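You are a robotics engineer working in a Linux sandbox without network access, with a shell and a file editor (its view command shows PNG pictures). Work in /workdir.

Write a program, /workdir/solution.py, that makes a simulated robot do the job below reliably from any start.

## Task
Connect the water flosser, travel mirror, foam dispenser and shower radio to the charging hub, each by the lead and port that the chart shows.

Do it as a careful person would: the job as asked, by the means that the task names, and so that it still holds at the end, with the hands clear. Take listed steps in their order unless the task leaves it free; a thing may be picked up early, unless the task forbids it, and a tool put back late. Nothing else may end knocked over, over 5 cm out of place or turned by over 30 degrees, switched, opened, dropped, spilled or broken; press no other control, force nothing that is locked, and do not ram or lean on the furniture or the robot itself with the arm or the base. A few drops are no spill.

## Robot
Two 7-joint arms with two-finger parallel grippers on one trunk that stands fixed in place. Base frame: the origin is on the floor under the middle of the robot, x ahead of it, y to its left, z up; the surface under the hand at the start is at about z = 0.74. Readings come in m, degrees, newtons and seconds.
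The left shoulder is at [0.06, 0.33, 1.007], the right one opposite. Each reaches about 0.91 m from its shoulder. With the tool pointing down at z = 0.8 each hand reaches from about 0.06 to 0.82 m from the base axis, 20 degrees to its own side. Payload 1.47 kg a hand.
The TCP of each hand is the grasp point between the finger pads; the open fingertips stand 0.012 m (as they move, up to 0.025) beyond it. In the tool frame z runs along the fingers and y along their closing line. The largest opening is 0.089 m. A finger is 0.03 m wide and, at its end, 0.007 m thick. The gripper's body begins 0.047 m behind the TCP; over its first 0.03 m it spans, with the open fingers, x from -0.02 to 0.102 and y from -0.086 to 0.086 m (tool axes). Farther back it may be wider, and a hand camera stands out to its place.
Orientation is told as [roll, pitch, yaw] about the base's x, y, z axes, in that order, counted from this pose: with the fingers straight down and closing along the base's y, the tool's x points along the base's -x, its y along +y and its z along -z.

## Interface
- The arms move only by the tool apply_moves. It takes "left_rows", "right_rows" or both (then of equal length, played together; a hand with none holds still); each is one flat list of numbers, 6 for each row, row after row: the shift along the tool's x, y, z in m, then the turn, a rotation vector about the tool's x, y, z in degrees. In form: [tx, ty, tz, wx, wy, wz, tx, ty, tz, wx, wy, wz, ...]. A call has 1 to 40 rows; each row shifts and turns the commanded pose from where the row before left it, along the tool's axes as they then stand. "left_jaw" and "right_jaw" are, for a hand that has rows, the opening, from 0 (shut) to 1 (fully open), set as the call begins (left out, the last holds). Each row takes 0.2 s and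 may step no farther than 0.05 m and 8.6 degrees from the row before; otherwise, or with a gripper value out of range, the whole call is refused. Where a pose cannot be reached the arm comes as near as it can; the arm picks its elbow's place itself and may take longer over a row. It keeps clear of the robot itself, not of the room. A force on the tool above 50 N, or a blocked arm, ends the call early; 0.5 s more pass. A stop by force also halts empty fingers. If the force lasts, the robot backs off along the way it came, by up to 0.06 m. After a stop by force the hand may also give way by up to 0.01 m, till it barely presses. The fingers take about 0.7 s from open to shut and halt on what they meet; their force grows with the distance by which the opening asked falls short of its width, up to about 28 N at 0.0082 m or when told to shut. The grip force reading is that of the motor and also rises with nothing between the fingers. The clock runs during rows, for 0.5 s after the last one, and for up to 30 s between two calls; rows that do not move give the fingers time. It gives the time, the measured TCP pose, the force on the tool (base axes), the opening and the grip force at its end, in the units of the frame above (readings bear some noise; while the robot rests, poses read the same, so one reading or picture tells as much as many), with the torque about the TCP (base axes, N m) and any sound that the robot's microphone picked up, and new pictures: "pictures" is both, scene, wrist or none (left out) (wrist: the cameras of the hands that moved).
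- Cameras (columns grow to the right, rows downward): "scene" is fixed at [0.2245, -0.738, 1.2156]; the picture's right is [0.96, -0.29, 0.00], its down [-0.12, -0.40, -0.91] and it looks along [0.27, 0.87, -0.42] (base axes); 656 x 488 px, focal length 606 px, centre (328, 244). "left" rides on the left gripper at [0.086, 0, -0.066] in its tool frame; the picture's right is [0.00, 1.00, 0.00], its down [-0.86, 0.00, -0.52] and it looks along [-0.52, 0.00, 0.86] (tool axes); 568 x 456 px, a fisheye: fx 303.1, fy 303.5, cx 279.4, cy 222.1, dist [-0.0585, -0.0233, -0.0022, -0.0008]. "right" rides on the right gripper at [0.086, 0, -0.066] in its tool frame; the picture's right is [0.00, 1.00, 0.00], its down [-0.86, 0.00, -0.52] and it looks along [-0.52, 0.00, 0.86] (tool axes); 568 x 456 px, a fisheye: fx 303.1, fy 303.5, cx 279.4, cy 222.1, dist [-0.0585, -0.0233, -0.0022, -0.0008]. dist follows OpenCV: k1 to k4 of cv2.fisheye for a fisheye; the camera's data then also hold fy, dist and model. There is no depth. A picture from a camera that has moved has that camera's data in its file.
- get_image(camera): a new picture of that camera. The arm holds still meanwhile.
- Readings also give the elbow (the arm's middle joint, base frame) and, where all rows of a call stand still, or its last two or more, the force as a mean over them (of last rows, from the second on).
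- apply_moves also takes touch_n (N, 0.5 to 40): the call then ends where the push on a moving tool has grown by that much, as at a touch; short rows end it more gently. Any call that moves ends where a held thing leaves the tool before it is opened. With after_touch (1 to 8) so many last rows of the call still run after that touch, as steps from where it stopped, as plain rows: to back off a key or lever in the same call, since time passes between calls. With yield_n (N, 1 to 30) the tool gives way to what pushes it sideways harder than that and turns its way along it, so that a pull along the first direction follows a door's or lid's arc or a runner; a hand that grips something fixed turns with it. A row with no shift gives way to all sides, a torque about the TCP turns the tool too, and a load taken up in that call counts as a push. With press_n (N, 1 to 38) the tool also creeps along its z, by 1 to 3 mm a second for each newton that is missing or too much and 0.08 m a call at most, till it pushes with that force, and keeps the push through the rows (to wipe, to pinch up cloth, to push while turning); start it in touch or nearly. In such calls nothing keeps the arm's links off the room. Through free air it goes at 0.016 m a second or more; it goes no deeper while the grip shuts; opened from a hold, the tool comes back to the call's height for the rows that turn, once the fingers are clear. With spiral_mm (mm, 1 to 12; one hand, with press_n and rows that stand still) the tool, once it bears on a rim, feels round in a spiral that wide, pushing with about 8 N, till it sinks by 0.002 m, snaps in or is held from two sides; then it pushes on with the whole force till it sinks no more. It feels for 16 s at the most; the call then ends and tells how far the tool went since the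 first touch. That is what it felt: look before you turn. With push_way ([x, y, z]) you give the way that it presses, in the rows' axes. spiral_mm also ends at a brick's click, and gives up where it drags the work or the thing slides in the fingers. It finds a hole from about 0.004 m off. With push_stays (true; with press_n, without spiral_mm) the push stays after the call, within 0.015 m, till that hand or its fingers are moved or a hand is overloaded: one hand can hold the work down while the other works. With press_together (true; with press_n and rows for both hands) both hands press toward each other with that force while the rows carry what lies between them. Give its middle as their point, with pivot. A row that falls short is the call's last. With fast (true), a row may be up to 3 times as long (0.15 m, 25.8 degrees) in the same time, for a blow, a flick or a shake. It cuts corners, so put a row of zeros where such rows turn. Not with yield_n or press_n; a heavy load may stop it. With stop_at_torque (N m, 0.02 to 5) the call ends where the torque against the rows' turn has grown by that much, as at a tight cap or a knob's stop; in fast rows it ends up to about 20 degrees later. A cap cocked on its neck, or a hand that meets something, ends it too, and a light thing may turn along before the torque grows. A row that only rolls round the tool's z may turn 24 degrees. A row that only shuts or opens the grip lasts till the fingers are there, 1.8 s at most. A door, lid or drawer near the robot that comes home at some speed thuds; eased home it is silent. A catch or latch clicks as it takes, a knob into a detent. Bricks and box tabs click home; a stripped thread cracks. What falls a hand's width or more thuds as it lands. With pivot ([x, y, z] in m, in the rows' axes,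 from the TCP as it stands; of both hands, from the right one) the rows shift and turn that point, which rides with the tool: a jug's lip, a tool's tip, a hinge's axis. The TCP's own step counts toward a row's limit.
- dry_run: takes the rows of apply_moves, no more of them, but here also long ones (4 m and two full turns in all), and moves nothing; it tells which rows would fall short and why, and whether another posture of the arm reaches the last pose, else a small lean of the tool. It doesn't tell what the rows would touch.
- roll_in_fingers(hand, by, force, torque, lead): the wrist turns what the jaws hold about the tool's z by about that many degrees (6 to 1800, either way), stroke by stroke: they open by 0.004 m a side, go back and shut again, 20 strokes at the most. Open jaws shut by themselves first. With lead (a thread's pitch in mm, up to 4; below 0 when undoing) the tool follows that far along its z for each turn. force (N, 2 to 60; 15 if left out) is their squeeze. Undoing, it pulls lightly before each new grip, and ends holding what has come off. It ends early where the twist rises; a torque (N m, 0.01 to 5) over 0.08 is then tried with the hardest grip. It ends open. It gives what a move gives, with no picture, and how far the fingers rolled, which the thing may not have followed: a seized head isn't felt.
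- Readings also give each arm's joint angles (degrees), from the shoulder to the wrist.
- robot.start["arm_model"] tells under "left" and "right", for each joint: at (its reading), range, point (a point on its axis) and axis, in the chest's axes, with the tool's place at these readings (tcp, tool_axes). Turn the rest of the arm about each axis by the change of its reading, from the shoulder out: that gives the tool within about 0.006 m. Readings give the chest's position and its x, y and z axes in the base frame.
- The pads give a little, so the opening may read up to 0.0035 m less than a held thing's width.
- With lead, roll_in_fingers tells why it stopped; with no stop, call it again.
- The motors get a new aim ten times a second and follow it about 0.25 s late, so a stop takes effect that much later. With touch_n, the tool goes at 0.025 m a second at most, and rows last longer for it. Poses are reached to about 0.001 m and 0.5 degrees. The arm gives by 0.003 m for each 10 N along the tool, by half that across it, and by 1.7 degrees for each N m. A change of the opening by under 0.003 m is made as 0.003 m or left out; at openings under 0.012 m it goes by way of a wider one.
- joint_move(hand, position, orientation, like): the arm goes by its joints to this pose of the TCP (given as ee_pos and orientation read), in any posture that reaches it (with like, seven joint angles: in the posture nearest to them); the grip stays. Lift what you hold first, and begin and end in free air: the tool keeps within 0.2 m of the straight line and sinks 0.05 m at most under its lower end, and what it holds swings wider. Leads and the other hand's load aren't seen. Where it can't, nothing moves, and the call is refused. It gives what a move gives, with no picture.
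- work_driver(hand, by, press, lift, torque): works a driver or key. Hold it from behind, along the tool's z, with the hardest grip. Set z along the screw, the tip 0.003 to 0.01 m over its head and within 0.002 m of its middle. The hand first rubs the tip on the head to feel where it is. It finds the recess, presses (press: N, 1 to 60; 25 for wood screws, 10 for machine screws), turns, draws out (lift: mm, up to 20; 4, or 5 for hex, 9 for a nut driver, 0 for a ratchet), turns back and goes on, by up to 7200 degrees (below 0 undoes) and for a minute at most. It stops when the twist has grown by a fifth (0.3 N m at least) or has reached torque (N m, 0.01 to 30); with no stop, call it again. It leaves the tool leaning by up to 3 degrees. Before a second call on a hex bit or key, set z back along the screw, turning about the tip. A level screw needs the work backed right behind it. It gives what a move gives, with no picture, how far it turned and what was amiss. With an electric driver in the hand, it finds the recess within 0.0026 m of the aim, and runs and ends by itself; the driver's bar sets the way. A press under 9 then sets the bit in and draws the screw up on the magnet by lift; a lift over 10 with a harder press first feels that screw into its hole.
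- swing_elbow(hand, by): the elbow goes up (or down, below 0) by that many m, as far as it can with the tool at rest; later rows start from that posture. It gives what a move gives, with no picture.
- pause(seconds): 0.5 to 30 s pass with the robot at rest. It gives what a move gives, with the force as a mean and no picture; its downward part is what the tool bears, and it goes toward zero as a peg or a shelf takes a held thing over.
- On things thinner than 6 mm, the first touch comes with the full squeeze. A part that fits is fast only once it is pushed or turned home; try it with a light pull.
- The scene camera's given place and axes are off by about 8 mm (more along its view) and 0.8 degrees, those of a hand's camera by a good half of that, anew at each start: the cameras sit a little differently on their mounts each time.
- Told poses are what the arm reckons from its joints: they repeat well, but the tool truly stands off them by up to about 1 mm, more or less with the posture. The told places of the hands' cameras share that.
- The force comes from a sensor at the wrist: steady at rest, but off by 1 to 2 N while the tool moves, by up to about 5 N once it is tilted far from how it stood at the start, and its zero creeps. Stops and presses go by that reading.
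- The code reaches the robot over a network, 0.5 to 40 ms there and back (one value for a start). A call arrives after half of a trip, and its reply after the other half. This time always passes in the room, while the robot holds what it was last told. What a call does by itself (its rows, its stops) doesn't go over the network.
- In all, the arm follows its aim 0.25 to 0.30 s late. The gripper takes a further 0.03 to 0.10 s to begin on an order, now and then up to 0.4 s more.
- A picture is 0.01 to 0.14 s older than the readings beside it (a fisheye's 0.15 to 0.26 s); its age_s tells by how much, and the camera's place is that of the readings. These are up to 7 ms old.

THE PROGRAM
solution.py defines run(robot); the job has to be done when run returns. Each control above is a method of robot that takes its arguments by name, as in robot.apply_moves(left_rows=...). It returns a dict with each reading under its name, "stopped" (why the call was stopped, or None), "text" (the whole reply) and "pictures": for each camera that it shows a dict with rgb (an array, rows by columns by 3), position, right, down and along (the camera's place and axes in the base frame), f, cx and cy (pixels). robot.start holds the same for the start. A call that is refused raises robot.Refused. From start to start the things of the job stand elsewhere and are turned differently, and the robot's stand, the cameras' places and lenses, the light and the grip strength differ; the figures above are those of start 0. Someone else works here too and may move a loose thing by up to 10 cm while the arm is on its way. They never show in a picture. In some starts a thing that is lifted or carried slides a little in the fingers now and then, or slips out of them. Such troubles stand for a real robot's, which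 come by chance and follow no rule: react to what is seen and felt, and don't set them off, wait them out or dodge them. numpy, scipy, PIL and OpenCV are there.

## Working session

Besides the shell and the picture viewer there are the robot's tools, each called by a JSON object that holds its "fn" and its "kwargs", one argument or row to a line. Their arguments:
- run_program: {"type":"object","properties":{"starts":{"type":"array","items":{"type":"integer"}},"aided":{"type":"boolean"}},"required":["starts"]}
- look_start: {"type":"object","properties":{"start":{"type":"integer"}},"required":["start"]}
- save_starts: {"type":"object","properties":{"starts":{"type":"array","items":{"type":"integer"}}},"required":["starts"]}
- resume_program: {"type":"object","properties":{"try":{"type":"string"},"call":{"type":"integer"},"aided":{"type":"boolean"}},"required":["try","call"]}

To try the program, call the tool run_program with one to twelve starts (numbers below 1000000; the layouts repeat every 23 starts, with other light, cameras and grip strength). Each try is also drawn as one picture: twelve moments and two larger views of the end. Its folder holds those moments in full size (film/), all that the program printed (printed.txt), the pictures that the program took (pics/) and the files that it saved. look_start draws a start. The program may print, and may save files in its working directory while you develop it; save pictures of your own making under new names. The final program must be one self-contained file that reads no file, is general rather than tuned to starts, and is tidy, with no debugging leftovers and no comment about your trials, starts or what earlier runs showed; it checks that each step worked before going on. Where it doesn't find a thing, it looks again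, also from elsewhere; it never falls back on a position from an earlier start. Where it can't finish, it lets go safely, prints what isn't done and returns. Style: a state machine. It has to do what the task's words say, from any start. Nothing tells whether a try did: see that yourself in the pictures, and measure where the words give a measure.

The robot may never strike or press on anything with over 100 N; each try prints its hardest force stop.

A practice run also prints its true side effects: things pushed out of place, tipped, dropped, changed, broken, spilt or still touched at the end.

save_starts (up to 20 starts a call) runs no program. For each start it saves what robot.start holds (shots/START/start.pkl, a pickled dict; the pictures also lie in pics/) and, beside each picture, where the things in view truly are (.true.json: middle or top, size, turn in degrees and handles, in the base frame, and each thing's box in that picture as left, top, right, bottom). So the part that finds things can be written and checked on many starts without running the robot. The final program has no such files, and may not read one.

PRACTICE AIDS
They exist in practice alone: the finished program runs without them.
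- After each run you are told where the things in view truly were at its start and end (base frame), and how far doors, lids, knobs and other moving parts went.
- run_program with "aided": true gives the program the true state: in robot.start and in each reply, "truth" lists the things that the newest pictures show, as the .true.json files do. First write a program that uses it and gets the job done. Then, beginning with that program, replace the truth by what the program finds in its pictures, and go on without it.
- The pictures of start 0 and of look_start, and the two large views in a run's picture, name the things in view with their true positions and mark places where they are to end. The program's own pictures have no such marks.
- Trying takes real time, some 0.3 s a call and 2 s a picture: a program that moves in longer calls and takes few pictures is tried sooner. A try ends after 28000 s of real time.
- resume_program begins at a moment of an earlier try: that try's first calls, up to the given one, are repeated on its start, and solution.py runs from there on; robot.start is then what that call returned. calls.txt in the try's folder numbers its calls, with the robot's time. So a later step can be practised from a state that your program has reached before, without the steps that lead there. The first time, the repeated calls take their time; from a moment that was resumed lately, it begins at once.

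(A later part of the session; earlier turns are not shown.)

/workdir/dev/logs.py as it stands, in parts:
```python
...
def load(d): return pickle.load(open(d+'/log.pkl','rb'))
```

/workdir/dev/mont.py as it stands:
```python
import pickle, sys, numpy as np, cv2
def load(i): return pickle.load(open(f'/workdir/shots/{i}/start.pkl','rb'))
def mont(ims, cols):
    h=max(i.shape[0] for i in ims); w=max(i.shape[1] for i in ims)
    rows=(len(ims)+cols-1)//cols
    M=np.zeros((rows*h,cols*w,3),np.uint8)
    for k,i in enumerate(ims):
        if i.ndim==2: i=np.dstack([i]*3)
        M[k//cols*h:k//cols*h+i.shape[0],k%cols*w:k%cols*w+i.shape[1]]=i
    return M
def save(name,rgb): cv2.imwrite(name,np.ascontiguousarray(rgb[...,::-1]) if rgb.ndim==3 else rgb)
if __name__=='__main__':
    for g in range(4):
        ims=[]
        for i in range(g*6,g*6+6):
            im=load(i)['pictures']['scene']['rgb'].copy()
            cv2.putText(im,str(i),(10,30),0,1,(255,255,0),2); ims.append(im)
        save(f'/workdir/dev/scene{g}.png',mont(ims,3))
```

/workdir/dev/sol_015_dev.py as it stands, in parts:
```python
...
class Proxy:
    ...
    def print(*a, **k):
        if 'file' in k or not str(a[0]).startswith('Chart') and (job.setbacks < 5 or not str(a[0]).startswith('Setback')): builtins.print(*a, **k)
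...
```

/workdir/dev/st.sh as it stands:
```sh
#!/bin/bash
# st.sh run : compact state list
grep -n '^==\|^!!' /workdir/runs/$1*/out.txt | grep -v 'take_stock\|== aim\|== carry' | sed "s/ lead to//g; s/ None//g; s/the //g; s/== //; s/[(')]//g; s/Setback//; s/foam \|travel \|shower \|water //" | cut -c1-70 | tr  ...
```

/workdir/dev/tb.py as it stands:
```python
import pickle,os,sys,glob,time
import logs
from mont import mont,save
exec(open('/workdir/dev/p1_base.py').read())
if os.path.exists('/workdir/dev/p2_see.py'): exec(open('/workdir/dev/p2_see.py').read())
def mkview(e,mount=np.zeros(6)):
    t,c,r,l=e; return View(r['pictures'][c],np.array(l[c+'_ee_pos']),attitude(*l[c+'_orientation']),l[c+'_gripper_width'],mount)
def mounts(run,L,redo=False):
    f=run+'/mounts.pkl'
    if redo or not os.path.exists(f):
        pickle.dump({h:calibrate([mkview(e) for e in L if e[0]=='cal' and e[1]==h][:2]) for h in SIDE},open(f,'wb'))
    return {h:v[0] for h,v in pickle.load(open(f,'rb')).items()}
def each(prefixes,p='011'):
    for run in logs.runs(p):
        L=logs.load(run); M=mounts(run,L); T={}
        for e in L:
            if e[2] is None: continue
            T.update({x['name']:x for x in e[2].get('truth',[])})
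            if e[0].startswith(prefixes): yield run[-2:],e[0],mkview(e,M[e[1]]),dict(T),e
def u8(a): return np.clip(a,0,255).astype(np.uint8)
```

```bash
cd /workdir; ls runs | tail -20; cat dev/st2.sh; ls runs/016_start83; sed -n 135,200p runs/016_start83/out.txt | cut -c1-230
```

```text
013_start32
013_start34
013_start42
014_start23
014_start27
014_start32
014_start42
015_start70
015_start71
015_start72
015_start74
015_start75
015_start76
015_start77
015_start79
015_start80
015_start81
016_start82
016_start83
016_start84
#!/bin/bash
./st.sh $1 | sed 's/^.*read_chart;//; s/, \([0-9]\), [0-9]/\1/g; s/!! inject /INJ /g; s/grasp /G /g; s/insert /I /g; s/recheck /R /g; s/push_home /P /g; s/lay_down /L /g; s/port //g; s/"//g; s/arm was held up on its way/held/g' | cut -c1-${2:-2500}
calls.txt
film
film.png
log.pkl
mounts.pkl
out.txt
pics
printed.txt
solution.py
191.8 grasp.shift.move green flat l [0.5001, 0.0272, 0.7691] [-0.1, -15.0, 6.0] F [0.1, 0.0, 0.2] w 0.0279  
193.1 grasp.rest green flat l [0.5001, 0.0272, 0.769] [-0.1, -15.0, 6.0] F [0.0, 0.2, 0.1] w 0.0168  
193.9 grasp.shift.move green flat l [0.5001, 0.0269, 0.7721] [-0.1, -15.0, 6.0] F [-0.1, 0.1, 0.3] w 0.0168  
195.2 grasp.holds_well.holds_well.rest green flat l [0.5, 0.0268, 0.7716] [-0.1, -15.0, 6.0] F [-0.2, -0.2, 0.1] w 0.0168  
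   PIC 23 grasp.holds_well.holds_well green flat left ([0.511, 0.028, 0.747], 6.0, 90)
== carry ('green lead to port 4', 1, 0)
202.1 carry.carry.move green flat l [0.5769, 0.0474, 0.7912] [-0.1, -14.8, -0.3] F [-0.4, 0.0, -0.1] w 0.0168  
203.4 carry.carry.settle green flat l [0.5778, 0.047, 0.7923] [-0.1, -14.8, -0.3] F [-0.3, 0.2, -0.2] w 0.0168  
204.8 carry.carry.holds_well.holds_well.rest green flat l [0.5779, 0.047, 0.7923] [-0.1, -14.8, -0.3] F [-0.4, -0.1, -0.2] w 0.0168  
   PIC 24 carry.carry.holds_well.holds_well green flat left ([0.589, 0.048, 0.768], 0.0, 90)
== insert ('green lead to port 4', 1, 0)
!! inject ('dz', -0.004)
206.5 insert.settle green flat l [0.5778, 0.0473, 0.7885] [-0.1, -14.8, -0.3] F [-0.3, -0.4, 0.0] w 0.0168  
207.8 insert.insert.press green flat l [0.5812, 0.0477, 0.7883] [0.3, -15.4, -0.1] F [-0.5, 0.0, 0.0] w 0.0168  
209.2 insert.insert.press green flat l [0.5835, 0.0477, 0.7883] [-0.1, -14.8, -0.5] F [-0.4, -0.2, 0.0] w 0.0168  
210.6 insert.insert.press green flat l [0.5857, 0.0477, 0.7884] [-0.2, -15.1, 0.0] F [-2.2, -0.1, -0.2] w 0.0168  
211.9 insert.insert.press green flat l [0.5859, 0.0468, 0.7878] [0.4, -14.7, -0.3] F [-8.9, 1.3, 2.0] w 0.0168  
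213.3 insert.insert.press green flat l [0.586, 0.0465, 0.7875] [0.1, -14.5, -0.5] F [-12.4, 1.0, 1.4] w 0.0168  
214.6 insert.insert.press green flat l [0.5859, 0.0464, 0.7873] [-0.1, -14.7, -0.3] F [-18.3, 3.1, 3.1] w 0.0168  
216.0 insert.insert.press green flat l [0.5861, 0.0461, 0.7877] [0.3, -14.7, -0.4] F [-24.0, 4.4, 4.2] w 0.0168  
217.4 insert.insert.press green flat l [0.586, 0.0462, 0.7876] [0.1, -14.8, -0.3] F [-28.2, 4.3, 5.1] w 0.0168  
218.7 insert.insert.press green flat l [0.5867, 0.0466, 0.7873] [-0.1, -14.4, -0.4] F [-32.5, 4.2, 4.8] w 0.0171  
220.1 insert.insert.press green flat l [0.5892, 0.0464, 0.7869] [-0.3, -14.9, -0.5] F [-31.4, 2.4, 1.5] w 0.0171  
221.4 insert.insert.press green flat l [0.5912, 0.0463, 0.7869] [0.1, -14.8, -0.4] F [-33.5, 2.5, 2.5] w 0.0168  
222.8 insert.insert.press green flat l [0.5933, 0.0463, 0.787] [0.1, -14.8, -0.4] F [-33.1, 1.5, 1.2] w 0.0168  
224.2 insert.insert.press green flat l [0.5982, 0.0465, 0.7882] [-0.1, -15.5, 0.2] F [-31.1, 2.2, 1.3] w 0.0168  
225.5 insert.insert.press green flat l [0.5984, 0.0467, 0.7884] [0.0, -14.9, -0.3] F [-37.1, 3.4, 3.9] w 0.0168  
227.5 insert.insert.press green flat l [0.5983, 0.0473, 0.7889] [0.1, -15.1, -0.3] F [-1.9, -0.8, -0.4] w 0.0168  
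243.7 insert.insert green flat l [0.5981, 0.0527, 0.7973] [3.0, -14.4, -0.7] F [-7.7, 2.6, -3.1] w 0.0168  ['the left tool went since the first touch: [-0.0002, 0.0054, 0.0086]']
245.0 insert.insert.press green flat l [0.5983, 0.052, 0.7968] [0.4, -14.6, -0.4] F [-12.8, 4.1, -3.1] w 0.0168  
246.4 insert.insert.press green flat l [0.5984, 0.0517, 0.7955] [-0.1, -14.7, -0.2] F [-17.1, 4.8, -3.2] w 0.0168  
247.8 insert.insert.press green flat l [0.5987, 0.0517, 0.7956] [-0.1, -14.4, -0.2] F [-23.6, 6.2, -0.7] w 0.0168  
249.1 insert.insert.press green flat l [0.5986, 0.0515, 0.7955] [0.3, -14.7, -0.3] F [-28.5, 7.2, 0.7] w 0.0168  
250.5 insert.insert.press green flat l [0.5985, 0.0515, 0.7954] [0.3, -14.9, -0.4] F [-34.1, 7.9, 1.3] w 0.0168  
251.8 insert.insert.press green flat l [0.5987, 0.0517, 0.7956] [-0.1, -14.5, -0.4] F [-39.1, 8.5, 2.2] w 0.0168  
253.8 insert.insert.press green flat l [0.5985, 0.0517, 0.7956] [0.0, -14.5, -0.5] F [-8.8, 3.2, -3.1] w 0.0168  
255.4 insert.insert.let_go.rest green flat l [0.5984, 0.0517, 0.7958] [-0.1, -14.4, -0.4] F [-1.0, -0.4, 0.4] w 0.0261  
256.6 insert.insert.let_go.shift.move green flat l [0.6019, 0.0495, 0.83] [-0.3, -15.3, -0.4] F [-0.4, -0.1, 0.5] w 0.0261  
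== take_stock ('green lead to port 4', 1, 0)
258.1 take_stock.look_over_table.park green flat l [0.5305, 0.0498, 0.9596] [-0.3, -15.5, -0.3] F [0.0, 0.5, 0.3] w 0.0261  
260.5 take_stock.look_over_table.park.take_posture green flat l [0.4598, 0.4201, 0.9996] [0.0, -15.0, 0.0] F [-0.2, -0.1, 0.3] w 0.0261  
262.2 take_stock.look_over_table.move green flat l [0.4999, 0.2202, 0.941] [0.1, -0.1, 0.3] F [-0.4, 0.0, 0.2] w 0.0888  
263.6 take_stock.look_over_table.rest green flat l [0.4997, 0.22, 0.9407] [-0.1, -0.2, 0.1] F [-0.1, 0.0, 0.1] w 0.0888  
   PIC 25 take_stock.look_over_table green flat left ([0.595, 0.051, 0.745], -5.0, 90)
266.2 take_stock.look_over_table.move green flat r [0.4987, -0.221, 0.9406] [0.0, -0.3, -0.1] F [0.0, -0.1, 0.0] w 0.0888  
267.6 take_stock.look_over_table.rest green flat r [0.4988, -0.2211, 0.9407] [0.0, -0.3, -0.1] F [0.0, 0.1, 0.0] w 0.0888  
   PIC 26 take_stock.look_over_table green flat right ([0.595, 0.051, 0.745], -5.0, 90)
== recheck ('green lead to port 4', 1, 0)
269.4 recheck.take.park.take_posture green flat l [0.4598, 0.4202, 1.0003] [0.0, -14.8, -0.1] F [-0.1, -0.3, 0.3] w 0.0888  
271.8 recheck.take.park.take_posture green flat r [0.4604, -0.42, 1.0002] [0.2, -15.0, 0.2] F [-0.3, 0.0, 0.2] w 0.0888  
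274.9 recheck.face_behind.travel.move green flat l [0.5654, 0.092, 0.8781] [0.0, -15.2, 0.0] F [-0.3, 0.1, 0.5] w 0.0888  
276.3 recheck.face_behind.rest green flat l [0.5654, 0.0921, 0.8781] [0.0, -15.2, 0.0] F [-0.1, 0.2, 0.4] w 0.0888  
   PIC 27 recheck.face_behind green flat left ([0.595, 0.051, 0.745], -5.0, 90)
277.9 recheck.face_behind.travel.move green flat l [0.5646, 0.0022, 0.8781] [0.0, -15.1, 0.0] F [0.1, -0.3, 0.4] w 0.0888  
279.3 recheck.face_behind.rest green flat l [0.5645, 0.0022, 0.878] [0.0, -15.2, 0.0] F [-0.1, -0.1, 0.2] w 0.0888  
   PIC 28 recheck.face_behind green flat left ([0.595, 0.051, 0.745], -5.0, 90)
== take_stock ('green lead to port 4', 1, 0)
280.9 take_stock.look_over_table.park green flat l [0.5304, 0.0024, 0.9607] [0.0, -15.2, 0.1] F [-0.3, -0.3, 0.4] w 0.0888  
283.5 take_stock.look_over_table.park.take_posture green flat l [0.4596, 0.4198, 1.0004] [-0.1, -15.0, -0.3] F [-0.2, -0.2, 0.3] w 0.0888  
285.4 take_stock.look_over_table.move green flat l [0.5015, 0.2204, 0.9398] [0.0, -0.1, 0.3] F [-0.4, -0.5, 0.4] w 0.0888  
286.7 take_stock.look_over_table.rest green flat l [0.501, 0.2203, 0.9399] [0.1, 0.0, 0.4] F [-0.3, -0.1, 0.3] w 0.0888  
   PIC 29 take_stock.look_over_table green flat left ([0.595, 0.051, 0.745], -5.0, 90)
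288.9 take_stock.look_over_table.move green flat r [0.5004, -0.22, 0.94] [-0.4, -0.1, -0.4] F [0.0, -0.3, -0.2] w 0.0888  
290.3 take_stock.look_over_table.rest green flat r [0.5002, -0.22, 0.9399] [-0.3, -0.1, -0.4] F [0.2, 0.3, 0.0] w 0.0888  
   PIC 30 take_stock.look_over_table green flat right ([0.595, 0.051, 0.745], -5.0, 90)
293.0 take_stock.choose_arm.park.take_posture green flat r [0.4597, -0.4195, 1.0006] [0.0, -14.8, 0.1] F [0.1, 0.3, 0.0] w 0.0888  
```

```bash
cd /workdir; cat > dev/tins.py <<'EOF'
import sys,re,glob
import numpy as np
for run in sys.argv[1:]:
  for d in sorted(glob.glob(f'/workdir/runs/{run}*')):
    L=open(d+'/out.txt').read().split('\n')
    i=0
    while i<len(L):
        if L[i].startswith('== insert'):
            j=i-1
            while not re.match(r'\d',L[j]): j-=1
            def parse(s):
                v=re.findall(r'\[([-\d., ]+)\]',s); return [np.array(eval('['+x+']')) for x in v[:3]]
            p0,_,f0=parse(L[j]); out=[]; k=i+1; inj=''
            while not L[k].startswith('=='):
                s=L[k]
                if 'inject' in s: inj=s[10:]
                if re.match(r'\d',s) and 'let_go' not in s and 'settle' not in s:
                    p,_,f=parse(s); out.append(f"{(p[0]-p0[0])*1000:.1f}:{-(f[0]-f0[0]):.0f}"+('*' if 'snap' in s else '')+('S' if 'went since' in s else ''))
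                k+=1
            print(d[-2:],L[j].split()[2][:3],L[j].split()[3][0],inj,' '.join(out))
        i+=1
EOF
python dev/tins.py 015_start70 015_start71 015_start72 015_start74 | cut -c1-150; echo; python dev/tins.py 016 | cut -c1-260
```

```text
70 red f  2.8:-0 6.0:-0 8.6:0 10.5:3 12.2:7 13.4:10 16.8:9* 16.9:-0
70 red r  3.6:-0 6.1:-0 8.6:-0 11.4:3 13.0:6 14.7:10 17.3:10 18.7:14* 18.7:0
70 gre f  2.2:-0 5.1:0 8.4:1 10.3:3 11.7:6 13.1:10 15.9:9* 15.9:0
70 gre r  2.8:-0 5.9:0 8.3:0 10.8:2 12.5:7 13.9:12 14.7:16 15.5:20 19.4:15* 19.3:0
70 blu f  3.1:0 5.5:0 8.1:2 9.7:5 10.9:10 11.9:13 15.1:12* 16.1:-2
70 blu r  2.8:-0 5.7:-0 8.1:1 10.7:4 12.2:8 13.5:12 17.3:9* 17.2:0
70 ora f  3.2:0 6.5:-0 8.6:2 10.3:4 11.7:8 13.3:12 13.3:18 17.1:14* 17.0:1
70 ora r  2.5:-0 5.6:-0 8.4:0 11.1:2 13.1:5 14.4:9 16.0:14 19.3:11* 19.1:1
71 gre f  3.0:0 5.9:0 8.8:0 11.0:3 12.3:7 14.1:11 17.2:8* 17.1:0
71 gre r  2.9:0 5.8:-0 8.9:-0 11.2:2 13.0:6 14.1:10 15.3:14 17.7:13 20.0:16* 20.0:0
71 ora f  3.0:0 5.5:0 8.9:0 9.7:4 11.2:8 12.3:11 13.8:14 14.0:20 17.9:17* 17.9:-0
71 ora r  3.4:-0 5.5:-0 9.0:-0 11.4:2 13.5:5 14.8:9 16.5:11 19.4:11* 19.4:-0
71 red f  2.7:-0 5.6:-0 8.9:-0 10.9:3 11.6:6 12.3:10 14.0:13 18.1:9* 18.2:0
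71 red r  2.8:-0 5.5:-0 9.2:-0 11.0:1 12.6:6 14.3:9 15.0:14 15.5:17 19.0:14* 19.0:-0
71 blu f  3.4:0 5.8:0 8.8:1 10.3:4 11.2:9 13.0:12 16.2:9* 16.1:1
71 blu r  2.8:0 5.9:0 8.7:0 11.0:2 13.4:5 15.6:8 17.7:8* 17.7:0
72 gre f  2.6:0 5.6:-0 8.3:3 10.1:6 10.4:9 12.9:10 15.9:8* 16.0:0
72 gre r  3.6:0 6.2:0 9.5:0 10.7:3 12.1:7 12.9:10 13.9:15 14.2:18 15.0:23 19.1:20* 19.1:2
72 ora f  3.6:0 6.3:0 9.1:1 10.2:5 11.4:8 12.3:11 13.3:14 16.1:14 17.7:16* 17.7:-0
72 ora r  2.8:0 6.3:0 9.3:-0 11.2:3 12.2:5 14.1:8 16.5:9 19.0:11* 19.0:-0
72 red f  2.4:0 5.6:-0 8.4:0 10.5:3 11.1:8 12.7:10 13.2:14 17.3:11* 17.1:-2
72 red r  3.0:0 5.6:-0 8.8:0 10.5:4 12.0:6 13.4:10 14.4:15 15.0:19 18.8:16* 18.8:0
72 blu f  2.7:-0 6.1:-0 8.9:0 11.1:3 11.6:9 12.7:12 13.1:16 13.1:21 14.5:22 19.0:20* 19.1:1
72 blu r  3.7:-0 5.8:0 9.3:0 10.5:3 12.3:7 13.2:11 14.4:16 17.4:15* 17.5:-0
74 red f  2.1:-0 5.5:-0 8.7:-0 10.2:3 11.4:8 13.3:9 15.6:9 17.8:12* 17.8:0
74 red r  3.5:0 5.6:-0 8.8:0 11.5:3 12.8:5 13.7:11 14.5:14 15.5:18 19.7:16* 19.8:3
74 gre f  2.7:0 5.8:0 7.4:3 8.6:7 9.9:11 11.2:15 15.4:11* 15.4:0
74 gre r  2.2:0 5.6:0 8.2:3 9.5:6 11.5:10 12.2:14 14.6:14 16.2:17* 16.2:1
74 ora f  2.5:0 6.1:0 8.2:2 9.9:5 11.1:8 12.2:12 12.1:17 16.5:14* 17.0:-3
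74 ora r  2.1:-0 5.6:0 8.3:2 9.8:5 11.1:9 12.1:14 12.9:18 15.9:17* 15.9:-2
74 blu f  3.0:-0 5.6:0 7.4:3 8.5:7 9.6:10 10.7:14 11.8:17 15.9:14* 15.9:0
74 blu r  2.3:0 5.4:0 8.5:0 11.2:3 12.8:5 13.9:8 15.1:13 19.1:10* 19.5:2

82 gre f ('dy', 0.003) 3.0:0 6.2:0 8.9:1 9.2:8 9.0:14 9.0:20 9.1:27 9.0:32 10.2:34 12.9:35 12.9:0 17.2:1S 16.9:7 17.9:14 18.0:22 20.5:21* 20.5:3
82 gre r  2.8:0 6.3:-0 8.9:0 11.2:3 12.8:7 14.0:12 14.8:15 18.4:12* 18.4:-0
82 ora f ('dy', 0.008) 3.3:-1 6.0:-0 9.0:0 9.5:5 9.5:11 9.6:19 9.6:23 9.6:29 9.8:34 12.8:32 14.6:35 17.1:34 20.9:32 21.1:39 20.8:2 21.2:8S 21.0:15 21.1:21 21.1:29 21.1:34 21.2:40 21.1:8
82 ora f  3.5:0 6.5:0 9.2:0 12.0:0 14.3:4 15.6:7 16.4:11 17.3:17 17.7:21 17.8:26 18.6:32 19.1:34 22.1:35 22.3:39 22.1:2 22.0:9S 21.7:14 22.0:19 22.2:26 22.1:30 22.3:39 22.2:10
82 ora r ('dz', -0.005) 2.7:0 5.9:-0 8.6:-0 9.3:6 9.2:14 9.5:22 9.2:28 10.1:32 12.4:32 13.9:35 13.8:0 18.9:9S 18.6:15 20.1:17 21.6:21* 21.6:10
82 red f ('dz', -0.005) 2.9:-0 6.0:0 7.5:3 7.6:10 7.7:16 7.4:21 7.5:27 7.8:31 9.4:33 11.1:35 14.4:32 16.8:33 20.3:32 20.4:38 20.4:1 20.7:8S 20.5:15 20.6:22 20.5:30 20.5:34 20.5:40 20.5:8
82 blu f ('dy', 0.012) 3.0:-0 6.1:0 8.0:3 8.1:8 8.1:13 8.2:20 8.3:26 8.2:31 9.0:34 11.0:35 14.4:35 16.5:33 20.6:32 20.8:38 20.7:0 20.6:9S 20.6:16 20.7:23 20.7:31 20.7:34 20.7:41 20.7:8
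82 blu f  2.0:0 5.3:0 8.4:-0 10.0:4 10.8:8 12.1:11 14.8:10 17.6:11* 17.6:-0
82 blu r  3.7:-0 6.5:-0 9.5:1 11.2:4 13.0:6 14.3:10 18.0:9* 18.0:3
82 red r  2.8:0 5.8:-0 9.0:-0 11.7:-0 14.6:-0 17.1:2 19.0:7 19.9:9 20.9:14 21.8:18 21.9:24 22.0:31 22.1:37 22.0:1 22.0:9S 22.1:13 21.9:20 22.1:27 22.1:36 22.1:42 22.1:10
83 gre f ('dz', -0.004) 3.3:0 5.6:-0 7.8:2 8.0:8 8.1:12 8.0:18 8.2:24 8.1:28 8.8:32 11.3:31 13.3:33 15.4:33 20.3:31 20.5:37 20.4:2 20.2:7S 20.4:12 20.5:17 20.8:23 20.7:28 20.6:34 20.8:39 20.6:8
83 gre f  3.4:0 6.6:0 8.9:0 11.3:3 11.9:8 12.8:12 14.3:14 18.2:10* 18.7:1
83 gre r ('dy', 0.004) 2.5:0 6.1:-0 8.0:3 7.9:7 7.7:13 7.9:18 7.8:24 7.9:28 7.8:32 10.3:34 14.5:30 15.8:34 22.6:27 22.8:32 23.2:37 23.3:1 23.3:8S 23.2:14 23.2:20 23.3:25 23.2:30 23.3:35 23.5:39 23.4:9
83 ora f  2.3:-0 5.2:-0 8.1:2 8.3:8 10.3:10 11.7:13 14.8:12 16.5:14* 16.5:-0
83 ora r ('dz', 0.004) 2.7:0 5.0:0 8.0:2 8.8:5 11.6:5 13.1:8 15.9:9* 15.9:1
83 red f ('dy', -0.009) 2.9:0 5.9:-0 8.7:1 8.6:7 8.9:13 8.8:20 8.8:24 9.1:29 9.5:32 11.7:33 14.0:33 18.3:32 19.2:33 20.7:37 20.7:3 20.7:8S 20.6:13 20.6:20 20.6:24 20.8:30 20.8:36 20.6:9
84 gre f  3.3:-0 6.3:0 9.7:0 10.4:3 12.1:7 13.5:10 16.2:10 18.6:10* 18.6:1
84 gre r ('dz', -0.008) 3.1:0 5.4:0 8.7:-0 9.4:4 9.5:10 9.6:17 9.4:22 9.5:27 9.5:32 13.0:30 14.7:33 19.0:29 19.3:34 22.7:33 23.0:40 22.7:0 22.9:10S 22.8:15 22.8:23 22.8:27 22.9:34 23.0:38 22.8:8
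84 ora f ('dy', 0.004) 3.4:-0 6.6:-0 9.1:-0 9.7:5 9.9:10 9.8:14 9.9:21 9.9:26 10.0:30 11.1:33 13.4:33 15.5:34 19.7:31 22.2:33 22.1:38 22.1:2 22.2:9S 22.2:14 22.2:21 22.3:25 22.2:31 22.3:35 22.2:40 22.2:7
84 ora f  2.7:-0 5.7:-0 8.6:2 10.0:5 11.5:7 12.7:12 13.1:16 17.1:13* 17.2:0
84 ora r  3.7:-0 7.2:0 9.3:-0 12.8:0 15.9:0 18.3:-0 20.2:4 21.9:7 23.2:12 23.2:18 23.4:25 23.5:31 23.5:37 23.4:4 23.1:9S 23.0:13 22.7:20 22.8:26 23.1:32 22.9:37 22.7:10
84 red f  2.2:-0 6.0:0 8.8:-1 11.7:-1 12.4:4 12.6:10 12.8:14 12.8:19 15.7:19 15.8:23 16.0:28 16.2:32 19.6:30 20.7:35 20.7:37 20.5:-0 20.5:8S 20.3:11 20.1:16 20.3:20 20.5:26 20.6:30 20.7:36 20.5:38 20.3:8
```

```bash
cd /workdir; f=runs/016_start82/out.txt; sed -n 470,665p $f | grep -E "^==|^!!|push_home\.(press|move|rest)|PIC.*(recheck)" | sed 's/orange flat//; s/push_home/ph/' | cut -c1-170 | head -70
```

```text
== take_stock ('orange lead to port 3', 2, 0)
== recheck ('orange lead to port 3', 2, 0)
   PIC 66 recheck.face_behind  right ([0.7, -0.088, 0.767], 1.0, 93)
   PIC 67 recheck.face_behind  right ([0.7, -0.088, 0.767], 1.0, 93)
== seat ('orange lead to port 3', 2, 0)
== take_stock ('orange lead to port 3', 2, 0)
== ph ('orange lead to port 3', 3, 0)
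757.2 ph.move  r [0.6632, -0.088, 0.7857] [0.1, -15.0, 0.0] F [0.6, 0.1, 0.0] w 0.0223  
758.8 ph.rest  r [0.6632, -0.088, 0.7858] [0.1, -15.0, 0.0] F [0.5, 0.1, -0.1] w 0.0067  
760.1 ph.press  r [0.6664, -0.0881, 0.786] [0.1, -15.0, 0.0] F [0.5, 0.2, -0.2] w 0.0067  
761.5 ph.press  r [0.6688, -0.0889, 0.7859] [0.1, -14.9, 0.1] F [-0.1, 0.2, -0.2] w 0.0067  
762.8 ph.press  r [0.6695, -0.0875, 0.7853] [-0.3, -14.7, -0.1] F [-6.4, -0.3, 0.8] w 0.0072  
764.2 ph.press  r [0.6697, -0.0876, 0.7849] [0.2, -14.6, -0.1] F [-10.8, -1.5, 1.3] w 0.0072  
765.5 ph.press  r [0.6699, -0.0876, 0.7843] [-0.3, -14.6, 0.1] F [-16.4, -2.5, 2.2] w 0.0067  
766.9 ph.press  r [0.6699, -0.0876, 0.7841] [-0.3, -14.8, 0.3] F [-23.7, -4.2, 3.7] w 0.0072  
768.2 ph.press  r [0.6701, -0.0876, 0.7842] [0.0, -14.3, -0.1] F [-27.0, -4.5, 4.2] w 0.0067  
769.5 ph.press  r [0.67, -0.0874, 0.784] [-0.2, -14.9, 0.0] F [-34.6, -6.1, 4.7] w 0.0072  
770.9 ph.press  r [0.6702, -0.0874, 0.7842] [-0.2, -14.6, 0.1] F [-39.7, -6.4, 6.9] w 0.0072  
772.8 ph.press  r [0.6697, -0.0874, 0.7847] [-0.1, -14.4, -0.3] F [-2.3, 0.5, 0.7] w 0.0072  
== take_stock ('orange lead to port 3', 3, 0)
== recheck ('orange lead to port 3', 3, 0)
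   PIC 74 recheck.face_behind  right ([0.703, -0.087, 0.767], -1.0, 94)
   PIC 75 recheck.face_behind  right ([0.703, -0.087, 0.767], -1.0, 94)
== take_stock ('orange lead to port 3', 3, 0)
== ph ('orange lead to port 3', 4, 0)
819.4 ph.move  r [0.6629, -0.0885, 0.7854] [0.1, -14.9, 0.0] F [0.6, 0.0, -0.2] w 0.0223  
820.9 ph.rest  r [0.663, -0.0885, 0.7855] [0.1, -14.9, 0.0] F [0.6, 0.1, 0.2] w 0.0065  
822.3 ph.press  r [0.666, -0.0883, 0.7856] [0.1, -14.9, 0.0] F [0.5, 0.1, 0.1] w 0.0065  
823.6 ph.press  r [0.6687, -0.0882, 0.7856] [-0.2, -15.2, 0.1] F [-0.5, 0.9, 0.3] w 0.0067  
825.0 ph.press  r [0.6696, -0.088, 0.7854] [0.1, -14.6, 0.0] F [-4.6, -0.5, 1.3] w 0.0067  
826.3 ph.press  r [0.6699, -0.0877, 0.7846] [-0.1, -14.9, -0.2] F [-10.6, -1.4, 2.2] w 0.0067  
827.6 ph.press  r [0.6702, -0.0876, 0.7846] [-0.2, -14.4, -0.1] F [-16.6, -2.4, 3.4] w 0.0067  
829.0 ph.press  r [0.6701, -0.0878, 0.7845] [-0.1, -14.8, 0.5] F [-22.1, -3.9, 4.7] w 0.0067  
830.3 ph.press  r [0.6703, -0.0876, 0.7846] [0.1, -14.6, -0.1] F [-28.4, -4.6, 5.7] w 0.0067  
831.7 ph.press  r [0.6703, -0.0874, 0.7846] [-0.3, -14.6, 0.3] F [-33.1, -4.6, 5.7] w 0.0072  
833.0 ph.press  r [0.6704, -0.0873, 0.7846] [0.0, -14.7, -0.1] F [-39.1, -6.4, 6.3] w 0.0072  
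835.0 ph.press  r [0.6698, -0.0875, 0.785] [0.1, -14.8, -0.4] F [-1.3, -0.2, 0.6] w 0.0067  
== take_stock ('orange lead to port 3', 4, 0)
== recheck ('orange lead to port 3', 4, 0)
   PIC 80 recheck.face_behind  right ([0.703, -0.088, 0.767], 2.0, 94)
   PIC 81 recheck.face_behind  right ([0.703, -0.088, 0.767], 2.0, 94)
== take_stock ('orange lead to port 3', 4, 0)
== ph ('orange lead to port 3', 5, 0)
884.4 ph.move  r [0.6632, -0.0884, 0.7862] [-0.2, -14.9, -0.3] F [0.5, 0.1, -0.2] w 0.0221  
886.0 ph.rest  r [0.6627, -0.0878, 0.7859] [-0.2, -14.9, -0.3] F [0.6, -0.1, -0.1] w 0.0079  
887.3 ph.press  r [0.6653, -0.0883, 0.7864] [0.2, -15.3, 0.2] F [0.4, -0.1, -0.3] w 0.0077  
888.6 ph.press  r [0.6686, -0.0883, 0.7861] [0.2, -14.6, 0.2] F [0.6, 0.0, -0.3] w 0.0077  
890.0 ph.press  r [0.6696, -0.0878, 0.7859] [-0.2, -14.7, -0.2] F [-3.0, -0.1, 0.0] w 0.0077  
891.3 ph.press  r [0.67, -0.0872, 0.7851] [-0.3, -14.8, 0.0] F [-8.8, -0.8, 0.5] w 0.0079  
892.7 ph.press  r [0.6701, -0.087, 0.7845] [0.0, -14.9, 0.1] F [-14.8, -2.0, 2.0] w 0.0067  
894.0 ph.press  r [0.6703, -0.0869, 0.7847] [-0.1, -14.5, 0.1] F [-21.3, -3.9, 4.5] w 0.0067  
895.4 ph.press  r [0.6704, -0.0867, 0.7847] [0.0, -14.6, -0.2] F [-28.2, -5.0, 5.3] w 0.0067  
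896.7 ph.press  r [0.6705, -0.0867, 0.7847] [-0.1, -14.7, 0.2] F [-32.8, -6.1, 5.5] w 0.0067  
898.1 ph.press  r [0.6706, -0.0867, 0.7849] [-0.1, -14.4, 0.3] F [-36.5, -5.7, 5.6] w 0.0067  
900.6 ph.press  r [0.6698, -0.087, 0.7863] [0.2, -14.3, 0.4] F [-0.2, 0.1, -0.1] w 0.0072 stopped in row 7 (right hand): the held thing left the tool; the commanded pose 
== take_stock ('orange lead to port 3', 5, 0)
== recheck ('orange lead to port 3', 5, 0)
   PIC 86 recheck.face_behind  right ([0.704, -0.087, 0.767], -1.0, 94)
   PIC 87 recheck.face_behind  right ([0.704, -0.087, 0.767], -1.0, 94)
== take_stock ('orange lead to port 3', 5, 0)
== ph ('orange lead to port 3', 6, 0)
946.6 ph.move  r [0.6629, -0.0878, 0.7856] [0.0, -15.0, 0.0] F [0.5, 0.2, -0.4] w 0.0216  
```

```bash
cd /workdir; cat dev/vl.py; cat dev/seq.py | head -40; sed -n 705,732p runs/016_start83/out.txt | cut -c1-220
```

```text
import sys, pickle, glob, cv2, numpy as np
from mont import *
# vl.py run out cols scale tagprefix[:k]...
run,out,cols,sc=sys.argv[1],sys.argv[2],int(sys.argv[3]),float(sys.argv[4])
L=pickle.load(open(glob.glob(f'/workdir/runs/{run}*')[0]+'/log.pkl','rb')); ims=[]; crop=None; gam=1
for n in sys.argv[5:]:
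    if n.startswith('crop='): crop=[int(x) for x in n[5:].split(',')]; continue
    if n.startswith('gam='): gam=float(n[4:]); continue
    tag,_,k=n.partition(':'); S=[e for e in L if e[0].startswith(tag)]
    if k: S=[S[int(i)] for i in k.split(',')]
    for t,c,r,l in S:
        im=r['pictures'][c]['rgb']
        if crop: im=im[crop[1]:crop[3],crop[0]:crop[2]]
        im=cv2.resize((255*(im/255.)**gam).astype(np.uint8),None,fx=sc,fy=sc,interpolation=cv2.INTER_CUBIC)
        cv2.putText(im,t,(5,20),0,0.6,(255,255,0),1); ims.append(im)
save(f'/workdir/dev/{out}.png',mont(ims,cols))
from tb import *
# seq.py out cols step run[:i,j..] ... : top-down mosaics of the overviews; up = +x, left = +y
out,cols,step=sys.argv[1],int(sys.argv[2]),float(sys.argv[3])/1000; ims=[]
for a in sys.argv[4:]:
    r,_,sel=a.partition(':')
    V=[(t,v) for k,t,v,T,e in each(('take_stock',),r) if abs(abs(v.tcp[1])-0.22)<0.008]; V=list(zip(V[::2],V[1::2]))
    idx=[int(i) for i in sel.split(',')] if sel else range(len(V))
    for i in idx:
        (t,l),(_,rr)=V[i]; fx=V[0][0][1].tcp[0]+0.12
        P=grid(np.array([fx+0.05,0.5,0.748]),-step*Y,-step*X,int(0.98/step),int(0.33/step))
        A=[v.sample(v.rgb/Scene(v).white*190,P) for v in (l,rr)]
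        im=u8(np.where((P[...,1]>0)[...,None],A[0],A[1])).copy()
        cv2.putText(im,f"{r[-2:]} #{i} after {t.partition(' ')[2]}",(5,im.shape[0]-6),0,0.45,(0,0,0),1); ims.append(im)
save(f'/workdir/dev/{out}.png',mont(ims,cols))
976.9 recheck.face_behind.rest green round l [0.5629, 0.0849, 0.8777] [0.0, -15.0, 0.1] F [-0.2, 0.5, 0.1] w 0.0888  
   PIC 98 recheck.face_behind green round left ([0.573, -0.055, 0.746], 0.0, 90)
978.7 recheck.face_behind.travel.move green round l [0.5631, -0.0048, 0.8773] [-0.1, -14.9, 0.0] F [-0.2, 0.6, 0.3] w 0.0888  
980.0 recheck.face_behind.rest green round l [0.563, -0.0047, 0.8773] [-0.1, -14.9, 0.0] F [0.0, 0.5, 0.3] w 0.0888  
   PIC 99 recheck.face_behind green round left ([0.573, -0.055, 0.746], 0.0, 90)
== seat ('green lead to the foam dispenser', 2, 0)
981.5 seat.take.park green round l [0.5311, -0.0043, 0.9606] [-0.1, -15.0, 0.0] F [0.1, 1.0, 0.5] w 0.0888  
984.2 seat.take.park.take_posture green round l [0.4597, 0.4199, 1.0] [-0.1, -15.1, 0.0] F [-0.5, 0.3, 0.3] w 0.0888  
987.8 seat.measure.travel.move green round l [0.5703, 0.0287, 0.8425] [0.1, -15.0, 0.0] F [-0.6, 0.7, 0.1] w 0.0528  
989.2 seat.measure.rest green round l [0.5706, 0.0289, 0.8426] [0.1, -15.0, 0.0] F [-0.4, 0.5, 0.1] w 0.0528  
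   PIC 100 seat.measure green round left ([0.573, -0.055, 0.746], 0.0, 90)
990.4 seat.measure.travel.move green round l [0.5498, 0.0528, 0.8675] [0.1, -15.0, 0.0] F [-0.3, 0.5, 0.3] w 0.0528  
991.8 seat.measure.rest green round l [0.5499, 0.0526, 0.8676] [0.1, -14.9, 0.0] F [-0.4, 0.6, 0.3] w 0.0528  
   PIC 101 seat.measure green round left ([0.573, -0.055, 0.746], 0.0, 90)
993.2 seat.measure.travel.move green round l [0.5501, 0.0032, 0.8679] [0.1, -15.0, 0.0] F [-0.4, 0.4, 0.2] w 0.0528  
994.6 seat.measure.rest green round l [0.5501, 0.0032, 0.8678] [0.1, -15.0, 0.0] F [-0.3, 0.5, 0.3] w 0.0528  
   PIC 102 seat.measure green round left ([0.573, -0.055, 0.746], 0.0, 90)
996.5 seat.measure.face_behind.travel.move green round l [0.5652, 0.0738, 0.8779] [0.0, -15.0, 0.0] F [-0.6, 0.8, 0.1] w 0.0888  
997.8 seat.measure.face_behind.rest green round l [0.5649, 0.0733, 0.8775] [-0.1, -15.0, -0.1] F [-0.6, 0.4, 0.3] w 0.0888  
   PIC 103 seat.measure.face_behind green round left ([0.573, -0.055, 0.746], 0.0, 90)
999.6 seat.measure.face_behind.travel.move green round l [0.5649, -0.0166, 0.8783] [0.0, -15.0, -0.1] F [-0.1, 0.5, 0.1] w 0.0888  
1001.0 seat.measure.face_behind.rest green round l [0.5649, -0.0167, 0.8786] [-0.1, -15.0, -0.1] F [-0.2, 0.3, 0.3] w 0.0888  
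   PIC 104 seat.measure.face_behind green round left ([0.573, -0.055, 0.746], 0.0, 90)
1002.2 seat.move green round l [0.5775, 0.0281, 0.825] [-0.1, -15.0, 0.3] F [-0.5, 0.4, 0.4] w 0.0489  
1004.7 seat.move green round l [0.5786, 0.0282, 0.7907] [0.2, -15.0, -0.2] F [-1.0, 1.0, 1.2] w 0.0492 stopped in row 9 (left hand): the force on the tool changed by as much as was asked; the c 
!! Setback('the left arm was held up on its way')
== seat ('green lead to the foam dispenser', 2, 0)
1006.3 seat.take.park green round l [0.5296, 0.0292, 0.9592] [0.0, -15.1, -0.2] F [-0.1, 0.7, 0.5] w 0.0489  
```

```bash
cd /workdir/dev; cat > ttruth.py <<'EOF'
import sys,pickle,glob
run,name=sys.argv[1],sys.argv[2]
L=pickle.load(open(glob.glob(f'/workdir/runs/{run}*')[0]+'/log.pkl','rb')); last=None
for i,(t,c,r,l) in enumerate(L):
    for x in r.get('truth',[]):
        if x['name']==name:
            v=(x['centre'],x['yaw'],x.get('tilt'))
            if v!=last: print(i,t[:40],*v)
            last=v
EOF
python ttruth.py 016_start82 'orange flat plug' | tail -12; echo; python ttruth.py 016_start82 'red round plug' | tail -6; echo;  python ttruth.py 016_start84 'red flat plug' | tail -12; echo; python ttruth.py 016_start84 'orange round plug' | tail -8; grep -n "snap" ../runs/016_start8[24]/out.txt | cut -c1-110; python - <<'EOF'
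import pickle
L=pickle.load(open('/workdir/runs/016_start82/log.pkl','rb'))
for x in L[-1][2]['truth']: print({k:v for k,v in x.items() if k!='box'})
EOF
```

```text
122 take_stock.look_over_table red flat [0.704, -0.096, 0.768] -86.0 91
131 seat.measure orange flat [0.704, -0.095, 0.768] -86.0 91
134 take_stock.look_over_table orange flat [0.705, -0.094, 0.767] -88.0 93
143 take_stock.look_over_table green round [0.705, -0.095, 0.767] -88.0 92
148 carry.carry.holds_well.holds_well blue f [0.705, -0.095, 0.767] -87.0 92
149 take_stock.look_over_table blue flat [0.704, -0.1, 0.767] -87.0 92
158 seat.measure orange flat [0.705, -0.099, 0.767] -89.0 92
161 take_stock.look_over_table orange flat [0.705, -0.099, 0.767] -89.0 93
166 carry.carry.holds_well.holds_well blue f [0.705, -0.099, 0.767] -89.0 92
167 take_stock.look_over_table blue flat [0.705, -0.099, 0.767] -88.0 92
172 take_stock.look_over_table blue round [0.705, -0.099, 0.768] -88.0 91
177 take_stock.look_over_table blue round [0.705, -0.099, 0.768] -87.0 90

187 grasp.holds_well.holds_well red round [0.575, 0.249, 0.748] -27.0 90
188 carry.carry.holds_well.holds_well red ro [0.68, 0.113, 0.768] -90.0 89
189 take_stock.look_over_table red round [0.693, 0.118, 0.767] -91.0 93
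194 seat.measure red round [0.702, 0.117, 0.767] -90.0 93
197 take_stock.look_over_table red round [0.702, 0.116, 0.767] -90.0 93
203 take_stock.look_over_table red round [0.703, 0.116, 0.767] -90.0 94

0 prepare.calibrate [0.544, 0.136, 0.745] -74.0 90
112 grasp.holds_well.holds_well red flat [0.543, 0.137, 0.747] -73.0 90
113 take_stock.look_over_table red flat [0.554, 0.096, 0.747] -84.0 79
117 grasp.holds_well.holds_well red flat [0.553, 0.097, 0.75] -77.0 80
118 carry.carry.holds_well.holds_well red fl [0.585, -0.003, 0.771] -90.0 80
119 take_stock.look_over_table red flat [0.601, -0.013, 0.769] -91.0 87
124 seat.measure red flat [0.601, -0.012, 0.769] -92.0 87
127 take_stock.look_over_table red flat [0.601, -0.015, 0.768] -86.0 89
133 take_stock.look_over_table red flat [0.601, -0.013, 0.766] -90.0 94
139 take_stock.look_over_table red flat [0.601, -0.012, 0.766] -92.0 94
145 take_stock.look_over_table red flat [0.601, -0.013, 0.766] -91.0 94
151 take_stock.look_over_table red flat [0.601, -0.012, 0.766] -93.0 94

96 grasp.holds_well.holds_well orange round [0.468, -0.324, 0.748] -156.0 90
97 carry.carry.holds_well.holds_well orange [0.578, -0.331, 0.768] -90.0 90
98 take_stock.look_over_table orange round [0.595, -0.333, 0.766] -93.0 94
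104 take_stock.look_over_table orange round [0.604, -0.334, 0.767] -90.0 93
119 take_stock.look_over_table red flat [0.604, -0.334, 0.767] -91.0 93
175 seat.measure green round [0.604, -0.333, 0.767] -91.0 93
180 seat.measure green round [0.604, -0.333, 0.767] -91.0 92
255 seat.measure green round [0.604, -0.333, 0.767] -92.0 92
../runs/016_start82/out.txt:194:282.2 insert.insert.press green flat r [0.6995, -0.1077, 0.7908] [0.1, -15.0, 
../runs/016_start82/out.txt:281:380.5 insert.insert.press green round r [0.695, -0.1968, 0.7913] [0.1, -14.9, 
../runs/016_start82/out.txt:675:960.3 push_home.press orange flat r [0.6711, -0.0869, 0.7854] [-0.2, -14.4, 0.
../runs/016_start82/out.txt:736:1044.1 insert.insert.press orange round r [0.699, -0.337, 0.792] [-0.2, -14.7,
../runs/016_start82/out.txt:1235:1747.5 insert.insert.press blue flat r [0.6968, -0.0634, 0.7923] [-0.2, -15.0
../runs/016_start82/out.txt:1366:1896.0 insert.insert.press blue round l [0.6949, 0.2775, 0.7913] [0.2, -15.0,
../runs/016_start84/out.txt:197:260.3 insert.insert.press green flat r [0.5965, -0.1034, 0.7924] [-0.2, -15.1,
../runs/016_start84/out.txt:620:826.9 insert.insert.press orange flat r [0.5959, -0.0737, 0.7925] [-0.1, -15.2
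{'name': 'blue lead', 'centre': [0.646, 0.103, 0.758], 'corners': [[0.684, -0.062, 0.767], [0.684, 0.277, 0.768], [0.666, 0.271, 0.767], [0.657, -0.054, 0.764]], 'top_z': 0.768}
{'name': 'blue flat plug', 'centre': [0.705, -0.062, 0.768], 'size': [0.017, 0.01, 0.047], 'yaw': -90.0, 'tilt': 91, 'foot_top_z': [0.763, 0.773]}
{'name': 'blue round plug', 'centre': [0.706, 0.277, 0.768], 'size': [0.013, 0.012, 0.048], 'yaw': -89.0, 'tilt': 90, 'foot_top_z': [0.762, 0.774]}
{'name': 'red lead', 'centre': [0.601, 0.077, 0.752], 'corners': [[0.703, 0.041, 0.75], [0.681, 0.116, 0.765], [0.536, 0.111, 0.742], [0.541, 0.048, 0.747]], 'top_z': 0.765}
{'name': 'red flat plug', 'centre': [0.724, 0.038, 0.747], 'size': [0.017, 0.01, 0.047], 'yaw': -97.0, 'tilt': 82, 'foot_top_z': [0.739, 0.755]}
{'name': 'red round plug', 'centre': [0.703, 0.116, 0.767], 'size': [0.013, 0.012, 0.048], 'yaw': -90.0, 'tilt': 94, 'foot_top_z': [0.759, 0.774]}
{'name': 'green lead', 'centre': [0.632, -0.108, 0.755], 'corners': [[0.683, -0.205, 0.767], [0.646, -0.033, 0.759], [0.6, -0.047, 0.742], [0.66, -0.201, 0.764]], 'top_z': 0.768}
{'name': 'green flat plug', 'centre': [0.705, -0.133, 0.768], 'size': [0.017, 0.01, 0.047], 'yaw': -94.0, 'tilt': 91, 'foot_top_z': [0.762, 0.773]}
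{'name': 'green round plug', 'centre': [0.705, -0.206, 0.767], 'size': [0.013, 0.012, 0.048], 'yaw': -91.0, 'tilt': 92, 'foot_top_z': [0.761, 0.774]}
{'name': 'orange lead', 'centre': [0.605, -0.217, 0.754], 'corners': [[0.683, -0.334, 0.767], [0.684, -0.1, 0.768], [0.593, -0.139, 0.756], [0.586, -0.289, 0.747]], 'top_z': 0.768}
{'name': 'orange flat plug', 'centre': [0.705, -0.099, 0.768], 'size': [0.017, 0.01, 0.047], 'yaw': -87.0, 'tilt': 90, 'foot_top_z': [0.763, 0.773]}
{'name': 'orange round plug', 'centre': [0.705, -0.335, 0.767], 'size': [0.013, 0.012, 0.048], 'yaw': -92.0, 'tilt': 92, 'foot_top_z': [0.761, 0.774]}
{'name': 'foam dispenser', 'centre': [0.77, -0.206, 0.815], 'size': [0.09, 0.1, 0.15], 'yaw': -90.0, 'tilt': 0, 'foot_top_z': [0.74, 0.89]}
{'name': 'water flosser', 'centre': [0.77, 0.277, 0.835], 'size': [0.09, 0.1, 0.189], 'yaw': -90.0, 'tilt': 0, 'foot_top_z': [0.74, 0.929]}
{'name': 'travel mirror', 'centre': [0.77, 0.117, 0.835], 'size': [0.108, 0.1, 0.19], 'yaw': -90.0, 'tilt': 0, 'foot_top_z': [0.74, 0.93]}
{'name': 'shower radio', 'centre': [0.77, -0.335, 0.798], 'size': [0.1, 0.1, 0.116], 'yaw': -90.0, 'tilt': 0, 'foot_top_z': [0.74, 0.856]}
```

```bash
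cd /workdir; python dev/tins.py 013 014 015 > /tmp/ins.txt; python - <<'EOF'
import re,collections,numpy as np
R=collections.defaultdict(list); adv=[]
for l in open('/tmp/ins.txt'):
    t=l.split(); S=[(float(a),float(b),c) for a,b,c in re.findall(r'([-\d.]+):([-\d]+)(\*?S?)',l)]
    k=[i for i,s in enumerate(S) if '*' in s[2]]
    if not k or any('S' in s[2] for s in S): print('ODD',l.strip()[:200]); continue
    k=k[0]; R[t[0]].append((max(s[1] for s in S[:k+1]),S[k][0]))
    first=next(s for s in S if s[1]>=2.5); hi=next((s for s in S if s[1]>=12),None)
    if hi: adv.append((round(hi[0]-first[0],1),first[0],hi[0],l[:10]))
for k,v in R.items(): print(k,len(v),'peakF',[int(x[0]) for x in v],'travel',min(x[1] for x in v),max(x[1] for x in v))
print(sorted(adv)[:8]); print('first contact',np.percentile([a[1] for a in adv],[0,5,50,95,100]),'at 12N',np.percentile([a[2] for a in adv],[0,5,50,95,100]))
EOF
```

```text
ODD 27 ora f  2.6:0 5.8:1 8.1:2 9.5:5 10.6:8 11.5:13 12.8:14 13.8:19 14.2:26 14.2:29 16.0:32 17.0:35 17.6:41 17.1:20 16.7:7 17.0:2 15.8:7S 16.1:12 16.2:18 16.6:22 17.0:26 17.4:31 17.7:38 17.8:44 17.4:27 1
23 16 peakF [13, 16, 10, 11, 12, 12, 9, 15, 20, 15, 17, 10, 12, 12, 9, 16] travel 14.0 21.9
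25 8 peakF [14, 17, 12, 13, 13, 19, 11, 18] travel 15.6 19.2
27 15 peakF [16, 12, 15, 12, 23, 17, 17, 14, 12, 15, 22, 16, 20, 10, 20] travel 15.6 32.4
32 16 peakF [14, 22, 14, 11, 13, 17, 16, 8, 14, 19, 18, 11, 14, 19, 17, 9] travel 16.1 20.2
34 8 peakF [14, 18, 10, 10, 30, 9, 15, 15] travel 16.7 20.2
42 15 peakF [14, 18, 12, 17, 14, 10, 11, 11, 16, 14, 12, 21, 18, 11, 12] travel 15.0 19.0
70 8 peakF [10, 14, 10, 20, 13, 12, 18, 14] travel 15.1 19.4
71 8 peakF [11, 16, 20, 11, 13, 17, 12, 8] travel 16.2 20.0
72 8 peakF [10, 23, 16, 11, 14, 19, 22, 16] travel 15.9 19.1
74 8 peakF [12, 18, 15, 17, 17, 18, 17, 13] travel 15.4 19.7
75 8 peakF [10, 18, 10, 13, 16, 22, 12, 9] travel 15.5 18.9
76 8 peakF [19, 11, 11, 10, 12, 14, 14, 16] travel 17.3 19.3
77 8 peakF [15, 20, 9, 12, 20, 10, 12, 12] travel 17.3 19.6
79 8 peakF [20, 17, 13, 14, 11, 9, 13, 12] travel 15.8 19.7
80 8 peakF [9, 15, 18, 11, 12, 14, 17, 8] travel 15.9 19.0
81 8 peakF [20, 17, 17, 14, 10, 8, 12, 14] travel 14.7 18.6
[(0.3, 16.4, 16.7, '27 gre r  '), (1.0, 10.5, 11.5, '27 gre f  '), (1.1, 9.6, 10.7, '32 gre f  '), (1.3, 10.8, 12.1, '27 gre f  '), (1.4, 12.5, 13.9, '70 gre r  '), (1.6, 10.8, 12.4, '79 blu f  '), (1.6, 11.1, 12.7, '72 blu f  '), (1.7, 9.8, 11.5, '75 red f  ')]
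first contact [ 7.     8.17  10.4   13.015 16.4  ] at 12N [10.7  11.47 13.3  18.26 27.5 ]
```

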